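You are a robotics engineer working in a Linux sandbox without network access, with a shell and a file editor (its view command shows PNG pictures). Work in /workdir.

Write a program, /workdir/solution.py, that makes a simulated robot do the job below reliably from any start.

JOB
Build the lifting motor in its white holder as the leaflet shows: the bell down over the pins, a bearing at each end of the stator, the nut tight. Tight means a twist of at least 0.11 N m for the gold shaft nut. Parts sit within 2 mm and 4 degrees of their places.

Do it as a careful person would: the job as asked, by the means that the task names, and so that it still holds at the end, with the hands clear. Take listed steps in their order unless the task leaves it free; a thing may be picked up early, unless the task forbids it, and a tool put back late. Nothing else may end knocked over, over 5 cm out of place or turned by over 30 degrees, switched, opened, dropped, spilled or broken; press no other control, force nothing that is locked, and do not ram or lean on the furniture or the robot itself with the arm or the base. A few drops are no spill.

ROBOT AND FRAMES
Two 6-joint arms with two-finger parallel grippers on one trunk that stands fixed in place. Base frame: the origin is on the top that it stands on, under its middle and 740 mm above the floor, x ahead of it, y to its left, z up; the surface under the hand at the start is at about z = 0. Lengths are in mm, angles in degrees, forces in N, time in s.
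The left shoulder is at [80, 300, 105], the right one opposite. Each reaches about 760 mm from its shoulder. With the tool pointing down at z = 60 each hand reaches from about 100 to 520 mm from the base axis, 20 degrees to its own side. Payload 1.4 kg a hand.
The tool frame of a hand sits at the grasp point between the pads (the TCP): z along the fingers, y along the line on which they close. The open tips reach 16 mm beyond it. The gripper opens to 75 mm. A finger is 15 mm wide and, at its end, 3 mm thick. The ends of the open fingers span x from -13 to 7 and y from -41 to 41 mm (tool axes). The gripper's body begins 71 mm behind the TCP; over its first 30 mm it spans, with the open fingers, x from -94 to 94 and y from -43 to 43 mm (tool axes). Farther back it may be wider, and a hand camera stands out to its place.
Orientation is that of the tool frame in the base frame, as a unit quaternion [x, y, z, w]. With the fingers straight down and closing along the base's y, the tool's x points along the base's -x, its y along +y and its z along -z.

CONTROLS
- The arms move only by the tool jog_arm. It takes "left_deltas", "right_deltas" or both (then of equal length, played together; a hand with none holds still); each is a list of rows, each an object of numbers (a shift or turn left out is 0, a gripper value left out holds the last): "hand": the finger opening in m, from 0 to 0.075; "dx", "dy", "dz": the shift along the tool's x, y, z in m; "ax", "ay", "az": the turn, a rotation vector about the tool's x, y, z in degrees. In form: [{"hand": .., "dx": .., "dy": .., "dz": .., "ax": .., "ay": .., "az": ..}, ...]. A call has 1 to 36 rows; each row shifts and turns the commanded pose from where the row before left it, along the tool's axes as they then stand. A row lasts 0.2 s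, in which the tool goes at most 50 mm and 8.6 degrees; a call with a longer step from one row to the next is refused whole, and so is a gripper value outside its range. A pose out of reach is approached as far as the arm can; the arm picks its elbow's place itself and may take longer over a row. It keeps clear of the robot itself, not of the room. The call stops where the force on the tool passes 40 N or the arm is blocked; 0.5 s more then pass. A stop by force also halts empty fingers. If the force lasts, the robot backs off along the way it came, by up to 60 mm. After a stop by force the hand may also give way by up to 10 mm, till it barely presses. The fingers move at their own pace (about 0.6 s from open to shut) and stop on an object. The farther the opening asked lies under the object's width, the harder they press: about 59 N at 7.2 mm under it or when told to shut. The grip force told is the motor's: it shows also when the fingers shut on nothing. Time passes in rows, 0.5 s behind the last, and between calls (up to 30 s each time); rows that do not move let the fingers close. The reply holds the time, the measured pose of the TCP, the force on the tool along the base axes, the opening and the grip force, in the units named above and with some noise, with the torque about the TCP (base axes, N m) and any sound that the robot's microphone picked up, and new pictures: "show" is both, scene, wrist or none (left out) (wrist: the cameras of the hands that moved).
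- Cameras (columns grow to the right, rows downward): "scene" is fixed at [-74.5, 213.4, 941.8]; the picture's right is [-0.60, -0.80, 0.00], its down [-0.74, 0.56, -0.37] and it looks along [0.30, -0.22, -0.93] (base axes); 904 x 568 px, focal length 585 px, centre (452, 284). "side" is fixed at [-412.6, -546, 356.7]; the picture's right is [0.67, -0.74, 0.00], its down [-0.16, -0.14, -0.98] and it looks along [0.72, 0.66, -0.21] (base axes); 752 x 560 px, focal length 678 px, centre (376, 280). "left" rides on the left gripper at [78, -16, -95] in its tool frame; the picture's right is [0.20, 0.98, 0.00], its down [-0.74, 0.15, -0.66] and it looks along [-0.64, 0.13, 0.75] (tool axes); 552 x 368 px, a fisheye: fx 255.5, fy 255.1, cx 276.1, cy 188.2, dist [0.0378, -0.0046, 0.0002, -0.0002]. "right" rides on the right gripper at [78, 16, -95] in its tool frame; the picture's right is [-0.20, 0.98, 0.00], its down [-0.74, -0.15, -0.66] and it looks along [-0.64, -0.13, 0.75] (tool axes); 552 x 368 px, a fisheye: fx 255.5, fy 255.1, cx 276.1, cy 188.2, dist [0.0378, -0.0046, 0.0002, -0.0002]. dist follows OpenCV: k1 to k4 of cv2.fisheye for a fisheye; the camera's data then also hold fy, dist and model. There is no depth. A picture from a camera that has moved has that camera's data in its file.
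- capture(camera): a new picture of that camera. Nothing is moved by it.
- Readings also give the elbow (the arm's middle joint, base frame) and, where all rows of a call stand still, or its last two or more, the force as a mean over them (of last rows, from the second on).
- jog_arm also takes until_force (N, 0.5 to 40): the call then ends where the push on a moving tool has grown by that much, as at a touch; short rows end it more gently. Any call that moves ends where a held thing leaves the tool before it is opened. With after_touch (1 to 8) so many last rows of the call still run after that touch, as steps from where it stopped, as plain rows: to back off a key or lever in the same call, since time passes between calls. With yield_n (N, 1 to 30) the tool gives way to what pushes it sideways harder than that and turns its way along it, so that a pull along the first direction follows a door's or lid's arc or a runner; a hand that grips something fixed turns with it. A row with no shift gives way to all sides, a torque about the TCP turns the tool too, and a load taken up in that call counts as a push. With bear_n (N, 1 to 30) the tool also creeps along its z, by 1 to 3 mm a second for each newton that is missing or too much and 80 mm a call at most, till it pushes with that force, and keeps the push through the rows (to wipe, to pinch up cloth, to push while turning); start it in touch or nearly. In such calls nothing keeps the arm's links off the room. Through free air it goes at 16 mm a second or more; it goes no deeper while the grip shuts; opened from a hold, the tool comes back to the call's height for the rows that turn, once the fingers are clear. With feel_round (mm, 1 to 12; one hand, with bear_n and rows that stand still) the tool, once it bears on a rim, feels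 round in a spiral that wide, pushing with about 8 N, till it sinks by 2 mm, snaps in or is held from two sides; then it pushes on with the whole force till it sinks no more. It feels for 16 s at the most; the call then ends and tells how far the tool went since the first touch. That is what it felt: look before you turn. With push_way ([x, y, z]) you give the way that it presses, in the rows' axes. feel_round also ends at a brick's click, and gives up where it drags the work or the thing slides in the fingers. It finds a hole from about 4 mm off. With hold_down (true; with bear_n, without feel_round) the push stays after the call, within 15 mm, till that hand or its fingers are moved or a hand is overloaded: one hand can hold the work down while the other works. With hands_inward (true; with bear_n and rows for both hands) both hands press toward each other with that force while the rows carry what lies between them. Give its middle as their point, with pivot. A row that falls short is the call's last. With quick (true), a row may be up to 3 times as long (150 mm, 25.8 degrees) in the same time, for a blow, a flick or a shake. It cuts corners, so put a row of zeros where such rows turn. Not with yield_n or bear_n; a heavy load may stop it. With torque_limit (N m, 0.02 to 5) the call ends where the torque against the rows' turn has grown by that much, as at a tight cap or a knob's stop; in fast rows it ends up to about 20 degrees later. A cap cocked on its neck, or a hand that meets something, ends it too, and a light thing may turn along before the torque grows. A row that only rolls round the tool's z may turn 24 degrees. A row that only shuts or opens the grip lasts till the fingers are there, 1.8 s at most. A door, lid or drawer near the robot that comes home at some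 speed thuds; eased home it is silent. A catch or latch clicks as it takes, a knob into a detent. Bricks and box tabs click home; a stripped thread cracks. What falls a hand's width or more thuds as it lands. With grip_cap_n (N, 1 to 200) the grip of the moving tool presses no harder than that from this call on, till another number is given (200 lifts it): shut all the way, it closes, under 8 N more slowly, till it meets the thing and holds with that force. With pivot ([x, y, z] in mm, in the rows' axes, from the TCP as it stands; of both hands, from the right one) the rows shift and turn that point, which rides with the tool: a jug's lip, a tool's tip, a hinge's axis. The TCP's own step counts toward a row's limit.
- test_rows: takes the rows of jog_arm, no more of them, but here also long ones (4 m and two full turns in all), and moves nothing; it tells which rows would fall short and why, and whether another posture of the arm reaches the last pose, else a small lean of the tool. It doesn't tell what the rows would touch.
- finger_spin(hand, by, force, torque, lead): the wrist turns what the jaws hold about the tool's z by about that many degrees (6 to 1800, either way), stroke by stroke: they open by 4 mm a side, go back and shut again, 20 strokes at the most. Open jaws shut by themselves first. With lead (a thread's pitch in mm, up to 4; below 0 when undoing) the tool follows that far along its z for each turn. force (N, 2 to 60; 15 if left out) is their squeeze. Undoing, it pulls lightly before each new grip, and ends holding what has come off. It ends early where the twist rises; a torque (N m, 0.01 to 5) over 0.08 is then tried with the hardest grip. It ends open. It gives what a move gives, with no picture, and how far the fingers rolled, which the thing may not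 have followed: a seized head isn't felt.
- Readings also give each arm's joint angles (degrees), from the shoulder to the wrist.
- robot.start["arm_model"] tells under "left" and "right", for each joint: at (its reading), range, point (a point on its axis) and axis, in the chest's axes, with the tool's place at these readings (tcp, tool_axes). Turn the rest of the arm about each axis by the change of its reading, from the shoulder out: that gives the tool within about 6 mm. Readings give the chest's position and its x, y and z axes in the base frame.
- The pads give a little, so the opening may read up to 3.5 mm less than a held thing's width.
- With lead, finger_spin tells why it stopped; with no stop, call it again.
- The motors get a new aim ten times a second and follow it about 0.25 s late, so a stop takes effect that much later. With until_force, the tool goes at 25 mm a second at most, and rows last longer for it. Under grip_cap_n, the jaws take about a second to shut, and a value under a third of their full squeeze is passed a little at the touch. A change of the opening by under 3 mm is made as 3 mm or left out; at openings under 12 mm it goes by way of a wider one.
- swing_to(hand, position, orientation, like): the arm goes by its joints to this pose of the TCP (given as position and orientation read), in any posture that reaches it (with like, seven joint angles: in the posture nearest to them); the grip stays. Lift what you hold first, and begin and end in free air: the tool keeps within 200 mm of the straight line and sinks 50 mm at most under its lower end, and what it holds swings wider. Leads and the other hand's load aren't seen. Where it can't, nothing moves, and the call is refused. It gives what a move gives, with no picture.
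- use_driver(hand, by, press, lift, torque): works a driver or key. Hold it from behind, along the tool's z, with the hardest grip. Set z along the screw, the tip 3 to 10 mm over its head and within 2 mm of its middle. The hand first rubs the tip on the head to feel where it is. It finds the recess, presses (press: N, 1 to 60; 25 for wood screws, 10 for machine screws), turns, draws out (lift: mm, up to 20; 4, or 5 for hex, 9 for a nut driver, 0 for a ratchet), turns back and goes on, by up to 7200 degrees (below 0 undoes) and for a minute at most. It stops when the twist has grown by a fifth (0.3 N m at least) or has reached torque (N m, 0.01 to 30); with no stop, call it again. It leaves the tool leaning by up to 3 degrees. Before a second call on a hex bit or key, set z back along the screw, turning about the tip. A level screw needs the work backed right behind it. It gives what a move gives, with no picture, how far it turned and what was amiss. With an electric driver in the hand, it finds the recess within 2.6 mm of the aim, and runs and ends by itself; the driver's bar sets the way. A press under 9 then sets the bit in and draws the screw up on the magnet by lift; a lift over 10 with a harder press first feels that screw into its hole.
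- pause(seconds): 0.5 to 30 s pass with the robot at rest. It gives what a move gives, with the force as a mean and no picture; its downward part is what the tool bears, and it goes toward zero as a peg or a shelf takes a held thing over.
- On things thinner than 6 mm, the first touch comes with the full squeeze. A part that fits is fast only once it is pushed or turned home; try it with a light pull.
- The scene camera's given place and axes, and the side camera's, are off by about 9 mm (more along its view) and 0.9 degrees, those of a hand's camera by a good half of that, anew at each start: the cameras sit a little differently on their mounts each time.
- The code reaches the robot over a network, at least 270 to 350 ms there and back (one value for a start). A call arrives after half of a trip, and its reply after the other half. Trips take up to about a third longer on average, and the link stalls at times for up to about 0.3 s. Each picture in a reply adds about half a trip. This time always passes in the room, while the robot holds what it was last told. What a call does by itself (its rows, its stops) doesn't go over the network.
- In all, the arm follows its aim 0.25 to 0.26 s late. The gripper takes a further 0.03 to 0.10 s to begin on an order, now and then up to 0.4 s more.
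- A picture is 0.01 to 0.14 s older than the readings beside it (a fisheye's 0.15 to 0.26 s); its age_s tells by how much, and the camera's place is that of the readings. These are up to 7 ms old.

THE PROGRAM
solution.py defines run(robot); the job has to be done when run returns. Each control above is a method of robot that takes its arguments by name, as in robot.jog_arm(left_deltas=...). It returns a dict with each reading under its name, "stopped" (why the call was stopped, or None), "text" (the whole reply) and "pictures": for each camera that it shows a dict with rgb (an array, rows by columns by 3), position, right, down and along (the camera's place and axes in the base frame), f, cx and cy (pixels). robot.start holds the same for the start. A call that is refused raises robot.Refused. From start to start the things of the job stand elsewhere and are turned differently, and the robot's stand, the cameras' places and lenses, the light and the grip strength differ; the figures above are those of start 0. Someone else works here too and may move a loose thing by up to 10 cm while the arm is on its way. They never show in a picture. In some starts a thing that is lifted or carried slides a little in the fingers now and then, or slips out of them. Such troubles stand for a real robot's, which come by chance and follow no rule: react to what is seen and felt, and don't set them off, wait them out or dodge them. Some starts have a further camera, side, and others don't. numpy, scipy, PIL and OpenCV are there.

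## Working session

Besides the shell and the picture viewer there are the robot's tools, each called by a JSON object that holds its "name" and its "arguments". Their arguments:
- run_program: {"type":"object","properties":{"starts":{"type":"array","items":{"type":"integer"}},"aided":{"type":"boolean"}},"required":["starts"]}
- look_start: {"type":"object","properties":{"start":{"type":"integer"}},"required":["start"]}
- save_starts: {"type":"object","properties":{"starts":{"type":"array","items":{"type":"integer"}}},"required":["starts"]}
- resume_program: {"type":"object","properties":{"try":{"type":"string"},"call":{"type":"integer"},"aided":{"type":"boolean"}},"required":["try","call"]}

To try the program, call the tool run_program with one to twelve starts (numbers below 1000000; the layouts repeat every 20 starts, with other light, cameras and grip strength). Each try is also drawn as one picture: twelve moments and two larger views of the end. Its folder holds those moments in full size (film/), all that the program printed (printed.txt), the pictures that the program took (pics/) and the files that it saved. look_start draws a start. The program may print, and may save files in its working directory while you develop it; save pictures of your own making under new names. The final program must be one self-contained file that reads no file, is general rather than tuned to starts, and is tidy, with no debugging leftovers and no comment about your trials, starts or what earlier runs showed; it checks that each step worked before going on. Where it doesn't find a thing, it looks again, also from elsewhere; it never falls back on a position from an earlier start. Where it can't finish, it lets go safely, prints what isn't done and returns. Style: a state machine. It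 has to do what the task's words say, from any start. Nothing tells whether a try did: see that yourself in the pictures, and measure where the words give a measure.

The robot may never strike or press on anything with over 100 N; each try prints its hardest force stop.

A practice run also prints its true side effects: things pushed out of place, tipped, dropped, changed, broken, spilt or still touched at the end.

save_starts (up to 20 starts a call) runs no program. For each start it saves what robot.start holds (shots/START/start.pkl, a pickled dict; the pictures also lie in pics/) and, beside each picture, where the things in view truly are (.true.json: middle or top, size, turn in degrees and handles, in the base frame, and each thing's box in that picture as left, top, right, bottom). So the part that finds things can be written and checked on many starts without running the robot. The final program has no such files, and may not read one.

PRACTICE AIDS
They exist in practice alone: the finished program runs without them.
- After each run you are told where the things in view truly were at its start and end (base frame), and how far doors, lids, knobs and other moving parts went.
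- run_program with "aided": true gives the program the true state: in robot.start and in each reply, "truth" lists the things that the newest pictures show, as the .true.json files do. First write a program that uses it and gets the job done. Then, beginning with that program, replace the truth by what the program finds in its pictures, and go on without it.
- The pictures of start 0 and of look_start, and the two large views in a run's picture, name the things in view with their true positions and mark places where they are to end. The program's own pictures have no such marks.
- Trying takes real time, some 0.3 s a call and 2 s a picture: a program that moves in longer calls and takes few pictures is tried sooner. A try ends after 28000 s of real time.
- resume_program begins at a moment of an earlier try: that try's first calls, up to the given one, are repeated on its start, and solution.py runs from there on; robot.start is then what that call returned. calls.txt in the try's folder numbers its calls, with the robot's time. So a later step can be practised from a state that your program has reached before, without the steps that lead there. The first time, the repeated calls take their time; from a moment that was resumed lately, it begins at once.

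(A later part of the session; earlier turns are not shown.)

```bash
cd /workdir && cat src/f_job.py
```

```text
# ---------------------------------------------------------------- the job

class Step:
    """A step of the leaflet, with heights of the part's foot.

    It is carried at carry, meets the work at entry, is let go at release and rests at seat.
    """

    def __init__(self, text, kind, carry, entry, release, seat):
        self.text, self.kind = text, kind
        self.carry, self.entry, self.release, self.seat = carry, entry, release, seat


STEPS = [Step("the bell over the pins", BELL, carry=46, entry=15, release=8, seat=8),
         Step("the lower bearing", BEARING, carry=66, entry=56, release=17.5, seat=15),
         Step("the stator", STATOR, carry=66, entry=56, release=15, seat=15),
         Step("the upper bearing", BEARING, carry=66, entry=56, release=44.5, seat=40),
         Step("the nut, tight", NUT, carry=66, entry=56, release=54.4, seat=47.7)]

TRAVEL_Z = 86.0            # TCP height at which the empty fingers clear all the parts
PEG_LEVEL = 20.0
SPOKE_PLACE = 30.0         # a spoke's direction when the spokes lie midway between the pins
PITCH = 1.25
TIGHT = 0.22               # twist to be read beyond the wrist's own friction, N m
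LEANS = (0, 8, 15, 22, 28)
YAWS = np.arange(-100, 101, 20)
# Where a part that stands on something is moved to, in turn, to find its way in.
SEARCH = [np.zeros(3)] * 3 + [r * toward(a) for r, n in ((1.2, 6), (2.4, 10)) for a in np.arange(n) * 360 / n]


class Job:
    """The state machine: each state is a method that returns the next state."""

    def __init__(self, robot):
        self.link = Link(robot)
        self.arms = [Arm(self.link, side) for side in ("left", "right")]
        self.done, self.troubles = 0, 0
        self.axis = np.zeros(3)     # where the motor's axis meets the table
        self.scene = self.arm = self.part = self.hold = None
        self.rejected = []

    @property
    def step(self):
        return STEPS[self.done]

    def run(self):
        state = self.survey
        while state is not None:
            log('%6.1f' % self.link.last['clock'], state.__name__, self.link.calls)  #D
            try:
                state = state()
            except Trouble as trouble:
                print(f"{state.__name__}: {trouble}")
                log('TROUBLE', trouble)  #D
                self.troubles += 1
                state = self.recover if self.troubles <= 6 else self.give_up if self.troubles <= 8 else None
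        left = [step.text for step in STEPS[self.done:]]
        print("Not done: " + "; ".join(left) if left else "The motor is built and the nut is tight.")

    # -- helpers

    def park(self, arm):
        pose = arm.from_polar(190, 45 if arm.side == "left" else -45, 150)
        if np.linalg.norm(arm.pose()[1] - pose[1]) > 50:
            arm.rise(TRAVEL_Z)
            arm.travel(*pose)

    def take_turn(self, arm):
        """Clears the table for one arm."""
        for other in self.arms:
            if other is not arm:
                self.park(other)
        self.arm = arm

    def lookouts(self, bearings):
        """Brings each hand's camera, in turn, to places from which it overlooks the table."""
        for arm in self.arms:
            self.take_turn(arm)
            for bearing in bearings:
                pose = arm.from_polar(190, -bearing if arm.side == "left" else bearing, 150)
                if arm.room(*pose)[0] > 10:
                    arm.travel(*pose)
                    yield arm

    def scene_view(self):
        view = View(self.link.picture("scene"))
        view.R, view.t = self.scene.R, self.scene.t
        lock_on_mat(view, (3, 2))
        self.scene = view
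        return view

    def stance(self, arm, place, poses_at, yaws=None):
        """The handiest yaw at which an arm gets to poses_at(yaw), over a place; None if there is none."""
        bearing = heading(place - arm.foot())
        if apart(place, arm.foot()) > 600:
            return None
        yaws = bearing + YAWS if yaws is None else yaws
        ranked = sorted(yaws, key=lambda yaw: arm.crowding(poses_at(yaw)) + (wrap(yaw - bearing) / 60) ** 2)
        return next((yaw for yaw in ranked if arm.can_reach(poses_at(yaw))), None)

    def stroke(self, arm):
        """The yaws, from and to, of the widest good stroke on the nut; None if there is none."""
        nut, bearing = Seen(NUT, at_height(self.axis, STEPS[-1].seat)), heading(self.axis - arm.foot())
        for width in (110, 80, 55):
            def poses_at(yaw):
                return [grip_pose(nut, yaw + width / 2, 0, 20)] + [
                    grip_pose(nut, yaw + width * share, 0, 8) for share in (0.5, 0.25, 0, -0.25, -0.5)]

            yaw = self.stance(arm, self.axis, poses_at, bearing + np.arange(-80, 81, 10))
            if yaw is not None:
                return yaw + width / 2, yaw - width / 2
        return None

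    def free_spots(self):
        """Bare places of the mat that both hands reach, best first."""
        spots = []
        for x in (-20, 10, 40, 70):
            for y in (-150, -125, -100, 100, 125, 150, 175):
                colour = self.scene.from_above(self.scene.colour, (x, y), (36, 36), 3, 0)[0]
                spot = np.array([x, y, 0.0])
                reach = max(apart(spot, arm.foot()) for arm in self.arms)
                spots.append((np.abs(colour - 1).mean() + colour.std() + max(reach - 380, 0) / 500, spot))
        return [spot for _, spot in sorted(spots, key=lambda pair: pair[0])[:5]]

    def on_axis(self, view, kind, z):
        """A part on the shaft, looked for from its seat z upward."""
        fits = [fit_part(view, Seen(kind, at_height(self.axis, z + up)), (0.5, 0.5, 3), 3) for up in (0, 2.5, 5, 8)]
        return max(fits, key=lambda seen: seen.quality)

    # -- states

    def survey(self):
        """Draws both arms back and finds the holder, the mat and the leaflet."""
        for arm in self.arms:
            self.park(arm)
        cameras = chain(["scene"] * 2, (arm.side for arm in self.lookouts((40, 60))))
        for camera in cameras:
            view = View(self.link.picture(camera))
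            origin, _ = find_holder(view, (250, 0), (150, 250))
            view.t = view.t - origin
            if lock_from_holder(view, (10, 10), self.link.rng) is not None:
                self.link.origin, self.link.leaflet = origin, Leaflet(view)
                self.scene = View(self.link.picture("scene")) if camera != "scene" else view
                if camera != "scene":
                    self.scene.t = self.scene.t - origin
                return self.calibrate
        raise Trouble("the holder is nowhere to be seen")

    def calibrate(self):
        """Each arm looks at the mat in several postures to learn where its fingers truly are."""
        rings = []
        for arm in sorted(self.arms, key=lambda arm: -apart(arm.foot(), self.part_hint())):
            self.take_turn(arm)
            reach, bearing = np.clip(apart(arm.foot(), self.axis) - 40, 190, 400), heading(-arm.foot())
            lean = 0 if reach < 350 else 12
            views = []
            for z, yaw, more in ((105, 0, 0), (105, -50, 0), (105, 50, 0), (90, 0, 15), (70, 0, 0)):
                pose = arm.from_polar(reach + more, bearing, z, yaw, lean + more)
                if arm.can_reach([pose]):
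                    views.append(arm.travel(*pose, look=True))
            fingers = find_fingers(views, arm.mount, arm.width()) if views else None
            if fingers is None or sum(view.locked for view in views) < 2:
                raise Trouble(f"the {arm.side} hand's camera doesn't show its fingers and the mat")
            arm.finger_views = [fingers]
            arm.calibrate()
            ring = fit_part(views[-1], slide_to_edges(views[-1], Seen(RING, self.axis), 4), (3, 3, 0.1), 0.1)
            rings += [ring.foot] * (views[-1].locked and ring.quality > 0.5)
            log(arm.side, [v.locked for v in views], arm.errors, ring.foot, ring.quality)  #D
        if rings:
            self.axis = at_height(np.mean(rings, 0), 0)
        return self.find

    def part_hint(self):
        return self.axis

    def find(self):
        """Finds the next part: in the scene camera's picture, else with the hands' cameras."""
        kind = self.step.kind
        for arm in self.arms:
            self.park(arm)
        table = np.array([270, 0, 0]) - self.link.origin
        views = chain((self.scene_view() for _ in range(2)), (arm.look() for arm in self.lookouts((0, 30, 60))))
        for view in views:
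            found = [seen for level in ((PEG_LEVEL, 0) if kind in (BEARING, NUT) else (0,))
                     for seen in find_parts(view, kind, table, (270, 420), level, 12)
                     if seen.quality > 0.45 and self.is_loose(view, seen)]
            log('   found', [(s.foot.round(1), round(s.quality, 2)) for s in found])  #D
            if found:
                self.part = max(found, key=lambda seen: seen.quality)
                return self.plan
        self.rejected.clear()
        raise Trouble(f"no {kind.name} is to be seen")

    def is_loose(self, view, seen):
        posts = [(self.axis, 30), (-self.link.origin, 60)] + [(arm.foot(), 70) for arm in self.arms]
        posts += [(place, 15) for place in self.rejected]
        return (not self.link.leaflet.hides(view, seen.middle())
                and all(apart(seen.foot, place) > radius for place, radius in posts))

    def plan(self):
        """Chooses the arm and its attitude; a part that no arm can both take and fit is passed on."""
        part, step = self.part, self.step
        arms = sorted(self.arms, key=lambda arm: max(apart(arm.foot(), p) for p in (part.foot, self.axis)))
        goals = [at_height(self.axis, step.release)] + self.free_spots()
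        for goal in goals:
            self.passing = goal is not goals[0]
            for lean in LEANS[:1] if step.kind is NUT and not self.passing else LEANS:
                for arm in arms:
                    def poses_at(foot):
                        low = Seen(part.kind, foot)
                        return lambda yaw: [grip_pose(low, yaw, lean, max(step.carry, 66 - part.kind.tips) - foot[2] + 2),
                                            grip_pose(low, yaw, lean)]

                    yaw = self.stance(arm, part.foot, poses_at(part.foot))
                    if yaw is None:
                        continue
                    if step.kind is NUT and not self.passing:
                        fits = self.stroke(arm)
                    else:
                        fits = self.stance(arm, goal, poses_at(goal))
                    if fits is not None:
                        log('   plan', arm.side, 'lean', lean, 'yaw', wrap(yaw - heading(part.foot - arm.foot())), fits, goal)  #D
                        self.take_turn(arm)
                        self.yaw, self.lean = yaw, lean
                        return self.approach
        self.rejected.append(part.foot)
        raise Trouble(f"the {part.kind.name} is out of reach")

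    def approach(self):
        """Hovers over the part and looks at it from there: it may have been moved."""
        arm, kind = self.arm, self.part.kind
        R, p = grip_pose(self.part, self.yaw, self.lean)
        arm.open(2 * kind.radius + 22)
        view = arm.travel(R, at_height(p, TRAVEL_Z), look=True)
        keep('hover', arm, view)  #D
        levels = (PEG_LEVEL, 0) if kind in (BEARING, NUT) else (0,)
        found = [seen for level in levels for seen in find_parts(view, kind, self.part.foot, (130, 130), level)
                 if seen.quality > 0.5 and self.is_loose(view, seen)]
        log('   near', [(s.foot.round(1), round(s.quality, 2)) for s in found], view.locked)  #D
        if not found:
            self.rejected.append(self.part.foot)
            return self.find
        best = max(found, key=lambda seen: seen.quality - min(apart(seen.foot, self.part.foot), 40) / 200)
        moved, self.part = apart(best.foot, self.part.foot), best
        return self.plan if moved > 15 else self.grip

    def grip(self):
        """Goes down round the part in two stages, looking each time, and shuts the fingers."""
        arm, part = self.arm, self.part
        kind = part.kind
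        for above in (kind.top - kind.tips + 6, 0):
            arm.settle(*grip_pose(part, self.yaw, self.lean, above), within=1.5 if above else 0.6)
            view = arm.look()
            keep('pre', arm, view)  #D
            part = fit_part(view, slide_to_edges(view, part, 3), (3, 3, 0.1), 0.2)
            log('   pre', part.foot, part.quality, view.tool[1] - grip_pose(part, self.yaw, self.lean, above)[1], view.locked)  #D
            if part.quality < 0.45:
                raise Trouble(f"the {kind.name} is no longer between the fingers")
        arm.settle(*grip_pose(part, self.yaw, self.lean), within=0.7)
        view = arm.jog([{"hand": 0.0}], look=True)
        keep('grip', arm, view)  #D
        part = fit_part(view, slide_to_edges(view, part, 3), (3, 3, 0.05), 0.1)
        log('   gripped', part.foot, part.quality, arm.width(), view.tool[1])  #D
        if not -4.5 < arm.width() - 2 * kind.radius < 1.5 or part.quality < 0.4:
            raise Trouble(f"the fingers didn't shut on the {kind.name}")
        self.hold, self.part = Hold(arm, view, part, self.lean), part
        return self.lift

    def lift(self):
        arm, hold = self.arm, self.hold
        rise = self.step.carry - self.part.foot[2]
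        hold.watch(arm.shift(14 * UP, 3, look=True))
        self.part = hold.watch(arm.shift((rise - 14) * UP, 6, look=True))
        if hold.kind is BELL:
            self.spoke = wrap(spoke_angle(arm.view, self.part)[0] - yaw_of(arm.pose()[0]), 60)
        return self.set_down if self.passing else self.carry

    def carry(self):
        """Brings the part over the holder, turned as it has to go on."""
        arm, hold, step = self.arm, self.hold, self.step
        over, seated = at_height(self.axis, step.carry), at_height(self.axis, step.release)
        if hold.kind is NUT:
            self.strokes = self.stroke(arm)
            self.yaw = self.strokes and self.strokes[0]
        else:
            yaws = SPOKE_PLACE - self.spoke + np.arange(0, 360, 60) if hold.kind is BELL else None
            self.yaw = self.stance(arm, self.axis, lambda yaw: [hold.pose_for(yaw, p) for p in (over, seated)], yaws)
        if self.yaw is None:
            raise Trouble(f"the {hold.kind.name} can't be held upright over the holder")
        hold.watch(arm.travel(*hold.pose_for(self.yaw, over), look=True))
        return self.align

    def align(self):
        """Holds the part upright just over its way in, by the pictures."""
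        arm, hold = self.arm, self.hold
        for above in (7, 3, 3, 3):
            arm.settle(*hold.pose_for(self.yaw, at_height(self.axis, self.step.entry + above)), within=0.1 + above / 8)
            view = arm.look()
            self.part = hold.watch(view)
            if hold.kind is BELL:
                off = wrap(SPOKE_PLACE - spoke_angle(view, self.part)[0], 60)
                log('   spokes off', off)  #D
                self.yaw += off * (abs(off) > 4)
            if above < 5 and apart(self.part.foot, self.axis) < 0.7 and self.part.tilt() < 1:
                break
        return self.lower

    def lower(self):
        """Lowers the part with a light push; where it stands on something, it is moved about."""
        arm, hold, step = self.arm, self.hold, self.step
        part, push, stuck = self.part, 0.0, 0
        while True:
            gap, entered = part.foot[2] - step.release, part.foot[2] < step.entry - 3
            pressed = push > 0.6 * arm.lead()
            if hold.kind is NUT:
                home = pressed and gap < 0.7 and apart(part.foot, self.axis) < 1.2
            else:
                home = gap < 0.5 or (pressed and gap < 1.5)
            if home:
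                break
            if stuck == len(SEARCH):
                arm.shift(push * UP)
                raise Trouble(f"the {hold.kind.name} doesn't go down past {part.foot[2]:.0f} mm")
            descent = max(0.0, min(gap + arm.lead(), 10 if entered and not stuck else arm.lead()) - push)
            aside = at_height(self.axis + SEARCH[stuck] - part.foot, 0) * (1.5 if stuck else 0.5)
            before = arm.pose()[1][2]
            part = hold.watch(arm.shift(aside - descent * UP, 2.5, look=True))
            sunk = before - arm.pose()[1][2]
            push += descent - sunk
            stuck = stuck + 1 if sunk < 1 and push > 0.6 * arm.lead() else 0
            log('   lower %.1f push %.1f stuck %d' % (descent, push, stuck))  #D
        self.push, self.part = max(push, 0.0), part
        self.free_twists, self.turned = [], 0.0
        return self.screw if hold.kind is NUT else self.release

    def let_go(self):
        """Eases the push, opens the fingers a little and draws them straight up."""
        arm, hold = self.arm, self.hold
        arm.shift(max(self.push - 1.5, 0.0) * UP)
        self.hold = None
        arm.open(hold.width + (7 if hold.kind is BEARING else 14))
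        return arm.rise(TRAVEL_Z, look=True)

    def release(self):
        self.let_go()
        return self.check

    def check(self):
        """Sees that the part sits at its height, upright."""
        arm, step = self.arm, self.step
        part = self.on_axis(arm.view, step.kind, step.seat)
        keep('check', arm, arm.view)  #D
        log('   CHECK', part.foot, part.axis[:2] * 57.3, part.quality, part.foot[2] - step.seat)  #D
        if part.quality < 0.4:
            raise Trouble(f"the {step.kind.name} isn't on the holder's axis")
        if part.foot[2] > step.seat + 1.8:
            self.part = part
            return self.press_home
        if step.kind is BELL:
            self.axis = at_height(fit_part(arm.view, Seen(BELL, at_height(self.axis, step.seat)), (2, 2, 0.05), 0.1).foot, 0)
            log('   axis', self.axis)  #D
        self.done, self.troubles = self.done + 1, 0
        self.rejected.clear()
        return self.find if self.done < len(STEPS) else self.clear

    def press_home(self):
        """Pushes a part that hangs high down with the fingertips, one on each side of the shaft."""
        arm, step = self.arm, self.step
        self.troubles += 1
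        if self.troubles > 4:
            raise Trouble(f"the {step.kind.name} doesn't go home")
        R = attitude(self.yaw, self.lean)
        arm.open({BELL: 52, STATOR: 28}.get(step.kind, 13))
        high = self.part.foot[2] + step.kind.top + PAD_TO_TIP
        arm.settle(R, at_height(self.axis, max(high, step.entry + PAD_TO_TIP) + 4) - R @ PAD)
        depth = arm.pose()[1][2] + (R @ PAD)[2] - (step.seat + step.kind.top + PAD_TO_TIP) + arm.lead()
        arm.shift(-depth * UP, 2)
        arm.jog([row(0.8 * toward(a)) for a in range(0, 720, 30)])
        arm.shift(depth * UP)
        arm.rise(TRAVEL_Z, look=True)
        return self.check

    def screw(self):
        """One stroke on the nut, with a light push."""
        arm = self.arm
        start, end = self.strokes
        R, p = arm.pose()
        yaws = np.linspace(0, wrap(end - yaw_of(R)), 5)[1:]
        poses = [(turn([0, 0, yaw]) @ R, p + yaw / 360 * PITCH * UP) for yaw in yaws]
        reply = arm.jog(arm.rows(poses), torque_limit=0.15)
        self.turned += wrap(yaw_of(R) - yaw_of(arm.pose()[0]))
        log('   stroke', self.turned, arm.pose()[1], arm.twist(), arm.force(), reply['stopped'])  #D
        if reply["stopped"]:
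            self.push = 0.0
            return self.tighten
        self.free_twists.append(arm.twist())
        return self.regrip

    def regrip(self):
        """Opens, rolls back, sees how far the nut has come, and takes it again."""
        arm, step = self.arm, self.step
        arm.shift(max(self.push - 1.5, 0.0) * UP)
        self.hold, self.push = None, 0.0
        arm.open(2 * NUT.radius + 11)
        here = yaw_of(arm.pose()[0])
        poses = [grip_pose(self.part, here + share * wrap(self.strokes[0] - here), 0) for share in (0.25, 0.5, 0.75, 1)]
        view = arm.jog(arm.rows(poses), look=True)
        keep('nut', arm, view)  #D
        nut = self.on_axis(view, NUT, max(self.part.foot[2] - 2, step.seat))
        log('   nut', nut.foot, nut.axis[:2] * 57.3, nut.quality, view.tool[1] - poses[-1][1], view.locked)  #D
        if nut.quality < 0.35:
            raise Trouble("the nut isn't on the shaft")
        if self.turned > 4500:
            raise Trouble("the nut turns without getting tight")
        self.part = Seen(NUT, at_height(self.axis, nut.foot[2]))
        arm.settle(*grip_pose(self.part, self.strokes[0], 0), within=1.0)
        arm.jog([{"hand": 0.0}])
        if nut.foot[2] > step.release - 1.2:
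            self.push = 0.6 * arm.lead()
            arm.shift(-self.push * UP)
        return self.screw

    def tighten(self):
        """Turns on in small steps, reading the twist at rest after each."""
        arm = self.arm
        friction = np.median(self.free_twists) if self.free_twists else 0.1
        high = 0
        while high < 2:
            if wrap(yaw_of(arm.pose()[0]) - self.strokes[1]) < 0:
                return self.regrip
            arm.jog([row((0, 0, 0), (0, 0, 1.2)), {}, {}])
            self.turned += 1.2
            high = high + 1 if arm.twist() - friction >= TIGHT else 0
            log('   twist', arm.twist(), friction, yaw_of(arm.pose()[0]))  #D
        print(f"The nut takes a twist of {arm.twist() - friction:.2f} N m.")
        arm.jog([row((0, 0, 0), (0, 0, -1.5))])
        arm.open(2 * NUT.radius + 14)
        self.hold = None
        arm.rise(TRAVEL_Z + 4, look=True)
        return self.check

    def set_down(self):
        """Stands the held part on a bare place of the mat."""
        arm, hold = self.arm, self.hold
        arm.rise(hold.pose_for(0, self.step.carry * UP)[1][2])
        for spot in self.free_spots():
            over = at_height(spot, self.step.carry)
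            yaw = self.stance(arm, spot, lambda yaw: [hold.pose_for(yaw, p) for p in (over, spot)])
            if yaw is not None:
                hold.watch(arm.travel(*hold.pose_for(yaw, over), look=True))
                hold.watch(arm.move(*hold.pose_for(yaw, spot + 10 * UP), look=True))
                arm.settle(*hold.pose_for(yaw, spot + 3 * UP), within=1.5)
                self.push = arm.lead()
                arm.shift(-(3 + self.push) * UP, 2)
                break
        else:
            self.push = 0.0
            arm.shift((hold.pose_for(0, np.zeros(3))[1][2] - arm.pose()[1][2]) * UP, until_force=8)
        self.let_go()
        return self.find

    def recover(self):
        """Gets the hand free, with nothing in it, and starts the step again."""
        if self.hold and not self.hold.lost():
            return self.set_down
        self.hold = None
        if self.arm:
            self.arm.open(max(self.arm.width() + 7, 20) if self.arm.width() < 68 else 75)
            self.arm.rise(TRAVEL_Z)
        if self.scene is None:
            return self.survey
        return self.find if all(arm.finger_views for arm in self.arms) else self.calibrate

    def give_up(self):
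        if self.hold and not self.hold.lost():
            self.set_down()
        return self.clear

    def clear(self):
        for arm in self.arms:
            self.park(arm)


def run(robot):
    Job(robot).run()
```

```bash
cd /workdir && cat src/d_arm.py src/e_hold.py
```

```text
# ---------------------------------------------------------------- an arm that calibrates itself

JOINTS = [0, 1, 3, 4, 5, 6]
# Unknowns of an arm: six joint offsets, shift of its foot, turn and shift of its camera.
SPREAD = np.array([0.6, 0.6, 1.0, 3, 2, 2, 20, 20, 4, 0.6, 0.6, 0.6, 5, 5, 7])
# Balls (x, y, z, radius) in the tool's axes round the fingers, the body, the wrist, the camera.
HAND = np.array([(-10, 0, -5, 42), (-45, 0, -75, 66), (-45, 0, -160, 50), (85, 0, -105, 35)], float)


class Arm:
    def __init__(self, link, side):
        self.link, self.side = link, side
        start = link.robot.start
        model = start["arm_model"][side]
        chest = np.array(start["chest axes"], float).T
        self.axes = unit(np.array(model["axis"], float)[JOINTS]) @ chest.T
        self.points = np.array(model["point"])[JOINTS] @ chest.T + start["chest position"]
        self.zero = np.array(model["at"])[JOINTS]
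        self.limits = np.array(model["range"])[JOINTS]
        self.rest = self.reading()
        camera = View(start["pictures"][side])
        self.mount = self.rest[0].T @ camera.R, self.rest[0].T @ (camera.t - self.rest[1])
        self.errors = np.zeros(len(SPREAD))
        self.looks, self.view = [], None
        self.finger_views = []
        self.rest_error = np.eye(3), np.zeros(3)

    # -- readings and model

    def reading(self):
        last = self.link.last
        return (Rotation.from_quat(last[self.side + "_orientation"]).as_matrix(),
                np.array(last[self.side + "_position"], float))

    def angles(self):
        return np.array(self.link.last[self.side + "_joint angles"])[JOINTS]

    def width(self):
        return self.link.last[self.side + "_gripper_width"]

    def force(self):
        last = self.link.last
        return np.array(last.get(self.side + "_mean force", last[self.side + "_ft_force"]))

    def twist(self):
        """The torque against a clockwise turn."""
        return self.link.last[self.side + "_ft_torque"][2]

    def foot(self):
        return at_height(self.points[0] - self.link.origin, 0)

    def chain(self, angles):
        """Joint axes, points on them and the tool's pose, as they are read at these angles."""
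        R, t, axes, points = np.eye(3), np.zeros(3), [], []
        for axis, point, Q in zip(self.axes, self.points, turn(self.axes * (angles - self.zero)[:, None])):
            axes.append(R @ axis)
            points.append(R @ point + t)
            R, t = R @ Q, t + R @ (point - Q @ point)
        return np.array(axes), np.array(points), (R @ self.rest[0], R @ self.rest[1] + t)

    def solve(self, pose, angles):
        """Joint angles at which the tool is read at this pose, and whether they get there."""
        for _ in range(25):
            axes, points, (R, p) = self.chain(angles)
            miss = np.r_[3 * turn_of(pose[0] @ R.T), pose[1] - p]
            if np.abs(miss).max() < 0.02:
                return angles, True
            J = np.vstack([3 * axes.T, np.radians(np.cross(axes, p - points)).T])
            step = np.linalg.solve(J.T @ J + 0.003 * np.eye(6), J.T @ miss)
            angles = angles + step * min(1.0, 20 / np.abs(step).max())
        return angles, False

    def bent(self, pose, axes, points, errors):
        """The true pose, in the work frame, of a pose that is read on this chain."""
        R, p = pose
        for Q, point in zip(turn(axes * errors[:6, None])[::-1], points[::-1]):
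            R, p = Q @ R, point + Q @ (p - point)
        return R, p + errors[6:9] - self.link.origin

    def true_mount(self, errors=None):
        errors = self.errors if errors is None else errors
        return self.mount[0] @ turn(errors[9:12]), self.mount[1] + self.mount[0] @ errors[12:]

    def true_pose(self, pose, angles):
        R, p = self.bent(pose, *self.chain(angles)[:2], self.errors)
        return self.rest_error[0] @ R, p + self.rest_error[1]

    def pose(self):
        """Best knowledge of the tool's true pose."""
        return self.true_pose(self.reading(), self.angles())

    def to_read(self, R, p, spare=0.0):
        """The reading that goes with a true pose; None if it is out of reach."""
        pose, angles = (R, p + self.link.origin), self.angles()
        for _ in range(4):
            angles, reached = self.solve(pose, angles)
            Rt, pt = self.true_pose(pose, angles)
            pose = R @ Rt.T @ pose[0], pose[1] + p - pt
        inside = (angles > self.limits[:, 0] + spare).all() and (angles < self.limits[:, 1] - spare).all()
        return pose if reached and inside else None

    # -- looking

    def look_misses(self, look, errors):
        R, p = self.bent(look["read"], look["axes"], look["points"], errors)
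        Rm, pm = self.true_mount(errors)
        return np.r_[turn_of(look["R"] @ (R @ Rm).T), look["t"] - (p + R @ pm)]

    def calibrate(self):
        looks = self.looks[:-12][::3] + self.looks[-12:]

        def misses(errors):
            rows = [look["weight"] @ self.look_misses(look, errors) for look in looks]
            rows += [finger_misses(seen, *self.true_mount(errors)) for seen in self.finger_views]
            return np.concatenate(rows + [errors / SPREAD])

        self.errors = least_squares(misses, self.errors, x_scale=SPREAD, max_nfev=6).x

    def look(self, picture=None):
        """A picture of the hand's camera with its true pose; the arm's model learns from it."""
        self.view = view = View(picture or self.link.picture(self.side))
        read = view.R @ self.mount[0].T, self.reading()[1]
        axes, points, _ = self.chain(self.angles())
        Rm, pm = self.true_mount()
        R, p = self.true_pose(read, self.angles())
        view.R, view.t = R @ Rm, p + R @ pm
        information = self.lock(view)
        view.locked = information is not None
        if not view.locked:
            view.R, view.t = R @ Rm, p + R @ pm
            view.tool = R, p
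            return view
        slack = np.diag([0.12, 0.12, 0.15, 0.5, 0.5, 0.5]) ** 2
        doubt = np.linalg.inv(information + 1e-4 * np.eye(6))
        look = dict(read=read, axes=axes, points=points, R=view.R, t=view.t,
                    weight=np.linalg.cholesky(np.linalg.inv(slack + doubt)).T)
        if self.looks and np.abs(points - self.looks[-1]["points"]).max() < 12:
            self.looks.pop()
        self.looks.append(look)
        self.calibrate()
        left = doubt @ np.linalg.solve(slack + doubt, self.look_misses(look, self.errors))
        view.R, view.t = turn(-left[:3]) @ view.R, view.t - left[3:]
        Rm, pm = self.true_mount()
        view.tool = view.R @ Rm.T, view.t - view.R @ Rm.T @ pm
        R, p = self.bent(self.reading(), axes, points, self.errors)
        self.rest_error = view.tool[0] @ R.T, view.tool[1] - p
        return view

    def lock(self, view):
        if not self.looks:
            return lock_from_holder(view, (70, 70), self.link.rng)
        R, t = view.R, view.t
        for searching in (False, True):
            view.R, view.t = R, t
            if searching:
                search_mat(view, at_height(t, 0), (1, 1, 1, 4, 4, 3), self.link.rng)
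            count, share, information = lock_on_mat(view)
            if count > 40 and share > 0.55 and np.linalg.norm(view.t - t) < 18:
                return information
        return None

    # -- finding a way

    def polar(self, R, p):
        """A pose as reach and bearing from the arm's foot, height, yaw from that bearing, lean."""
        bearing = heading(p - self.foot())
        return np.array([apart(p, self.foot()), bearing, p[2],
                         wrap(yaw_of(R) - bearing), np.degrees(np.arcsin(-R[2, 0]))])

    def from_polar(self, reach, bearing, z, yaw=0.0, lean=0.0):
        return attitude(bearing + yaw, lean), self.foot() + reach * toward(bearing) + z * UP

    def room(self, R, p):
        """The hand's clearance from the leaflet, the trunk and the arm's own foot."""
        centres, radii = p + HAND[:, :3] @ R.T, HAND[:, 3]
        leaflet = self.link.leaflet.distance(centres) if self.link.leaflet else np.inf
        posts = [np.linalg.norm((centres - post)[:, :2], axis=1) - 50 for post in (-self.link.origin, self.foot())]
        return np.array([(distance - radii).min() for distance in (leaflet, *posts)])

    def crowding(self, poses):
        return max((np.clip((45, 25, 25) - self.room(*pose), 0, None) ** 2).sum() for pose in poses) / 100

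    def way(self, end):
        """Poses along the least crowded of several arcs from here to a pose."""
        a, b = self.polar(*self.pose()), self.polar(*end)
        count = int(max(np.linalg.norm(end[1] - self.pose()[1]) / 50, abs(b - a)[3] / 20)) + 1
        arcs = [[self.from_polar(*(a + (b - a) * s - (inward * np.sin(np.pi * s), 0, 0, 0, 0)))
                 for s in np.arange(1, count) / count] + [end] for inward in (0, 40, -40, 80, 120)]
        return min(arcs, key=lambda arc: self.crowding(arc[:-1] or arc))

    def can_reach(self, poses):
        """Whether the hand gets to these poses in turn, with room and joint travel to spare."""
        if any(self.room(*pose)[0] < 5 or self.to_read(*pose, spare=4) is None for pose in poses):
            return False
        R, p = poses[-1]
        around = [(R, p + 6 * toward(angle) - 4 * UP) for angle in (0, 90, 180, 270)]
        rows = self.rows(self.way(poses[0]) + poses[1:] + around, whole=True)
        return "short" not in self.link.call("test_rows", **{self.side + "_deltas": rows})["text"]

    # -- moving

    def rows(self, poses, pace=30.0, whole=False):
        """Rows that take the commanded pose as far as from the present reading through true poses."""
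        rows, start = [], self.reading()
        for pose in poses:
            end = self.to_read(*pose)
            if end is None:
                if pose is poses[-1] and not whole:
                    raise Trouble(f"the {self.side} hand can't reach {np.round(pose[1])}")
                continue
            spin, shift = turn_of(start[0].T @ end[0]), end[1] - start[1]
            n = 1 if whole else int(max(np.linalg.norm(shift) / pace, np.linalg.norm(spin) / 7)) + 1
            rows += [row((start[0] @ turn(spin * i / n)).T @ shift / n, spin / n) for i in range(n)]
            start = end
        return rows

    def jog(self, rows, look=False, **options):
        """Plays rows; with look, it returns a view from where they end."""
        rows = rows + [{}] * 2 * look
        for first in range(0, len(rows), 36):
            last = look and first + 36 >= len(rows)
            reply = self.link.call("jog_arm", **{self.side + "_deltas": rows[first:first + 36]},
                                   **options, **({"show": "wrist"} if last else {}))
            if reply["stopped"]:
                if "torque_limit" in options and "torque" in reply["stopped"]:
                    break
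                raise Trouble(f"the {self.side} hand was {reply['stopped']}")
        return self.look(reply["pictures"].get(self.side)) if look else reply

    def move(self, R, p, pace=15.0, look=False):
        """Goes straight to a true pose."""
        return self.jog(self.rows([(R, p)], pace), look)

    def travel(self, R, p, look=False):
        return self.jog(self.rows(self.way((R, p))), look)

    def shift(self, vector, pace=4.0, look=False):
        """Moves the commanded pose, whether or not the tool can follow."""
        n = int(np.linalg.norm(vector) / pace) + 1
        return self.jog([row(vector @ self.pose()[0] / n)] * n, look)

    def settle(self, R, p, within=0.6):
        """Works against the joints' friction till the tool rests at a pose."""
        for _ in range(12):
            Rn, pn = self.pose()
            miss, spin = p - pn, turn_of(R @ Rn.T)
            if np.hypot(*miss[:2]) < within and abs(miss[2]) < 0.5 + within and np.linalg.norm(spin) < 1:
                return
            gain = 1.0 if np.linalg.norm(miss) > 6 else 0.7
            self.move(turn(gain * spin) @ Rn, pn + gain * miss)
        if np.linalg.norm(p - self.pose()[1]) > 4:
            raise Trouble(f"the {self.side} hand doesn't get to {np.round(p)}")

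    def rise(self, z, look=False):
        """Goes straight up to a height."""
        return self.shift(max(z - self.pose()[1][2], 0.0) * UP, 6, look)

    def open(self, width):
        if abs(self.width() - width) > 2:
            self.jog([{"hand": min(width, 75.0) / 1000}])

    def lead(self):
        """How far the command may lie beyond a touch for a light push: a long arm is softer."""
        return float(np.clip(6 * (apart(self.pose()[1], self.foot()) / 400) ** 2, 3.5, 7))


def row(shift, spin=(0, 0, 0)):
    return dict(zip(("dx", "dy", "dz", "ax", "ay", "az"), map(float, (*np.divide(shift, 1000), *spin))))


class Trouble(Exception):
    """A step did not work."""


class Link:
    """The robot, its newest readings, and the work frame's place in the base frame."""

    def __init__(self, robot):
        self.robot, self.last = robot, robot.start
        self.origin, self.leaflet = np.zeros(3), None
        self.rng = np.random.default_rng(0)
        self.calls = 0  #D

    def call(self, name, **arguments):
        self.calls += 1  #D
        try:
            reply = getattr(self.robot, name)(**arguments)
        except self.robot.Refused as refusal:
            raise Trouble(f"{name} was refused: {refusal}") from refusal
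        if "left_position" in reply:
            self.last = reply
        return reply

    def picture(self, camera):
        return self.call("capture", camera=camera)["pictures"][camera]


# ---------------------------------------------------------------- a part in the fingers

PAD = np.array([0.0, 0.0, 11.0])   # the point of the pads, in the tool's axes, that grips
PAD_TO_TIP = 4.0


def grip_pose(part, yaw, lean, above=0.0):
    """The tool's pose that grips a standing part, or that far above it."""
    R = attitude(yaw, lean)
    z = max(part.foot[2] + part.kind.tips, 1.5 + 0.1 * lean) + PAD_TO_TIP + above
    return R, at_height(part.foot, z) - R @ PAD


class Hold:
    """Where a gripped part sits, in the axes of the hand's camera."""

    def __init__(self, arm, view, part, lean):
        self.arm, self.kind, self.lean, self.width = arm, part.kind, lean, arm.width()
        self.note(view, part)

    def note(self, view, part):
        self.foot, self.axis = (part.foot - view.t) @ view.R, part.axis @ view.R

    def lost(self):
        return self.arm.width() < self.width - 4

    def watch(self, view):
        """The part as this view shows it; a slide in the fingers is noted."""
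        if self.lost():
            raise Trouble(f"the {self.kind.name} slipped out of the fingers")
        expected = Seen(self.kind, view.t + view.R @ self.foot, view.R @ self.axis)
        still = fit_part(view, expected, (1, 1, 0.02), 0.02)
        moved = np.linalg.norm(still.foot - expected.foot)
        start = slide_to_edges(view, expected, 8)
        slid = fit_part(view, start, (4, 0.3, 4), (0.3, 8, 0.3), view.tool[0], expected)
        log('     watch', expected.foot, expected.axis[:2] * 57.3, 'still %.2f %.2f' % (moved, still.quality), 'slid', (slid.middle() - expected.middle()) @ view.tool[0], (np.cross(expected.axis, slid.axis) @ view.tool[0] * 57.3)[1].round(1), '%.2f' % slid.quality, self.arm.force(), self.arm.width())  #D
        keep('watch', self.arm, view, expected=expected.__dict__ | {'kind': self.kind.name})  #D
        if slid.quality > max(0.4, still.quality + (0.12 if moved < 0.6 else -0.05)):
            log('     SLID')  #D
            self.note(view, slid)
            return slid
        return expected

    def pose_for(self, yaw, foot):
        """The tool's pose that holds the part upright with its foot there."""
        Rm, pm = self.arm.true_mount()
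        R = attitude(yaw, self.lean)
        R = tip_over(R @ Rm @ self.axis).T @ R
        return R, foot - R @ (pm + Rm @ self.foot)
```

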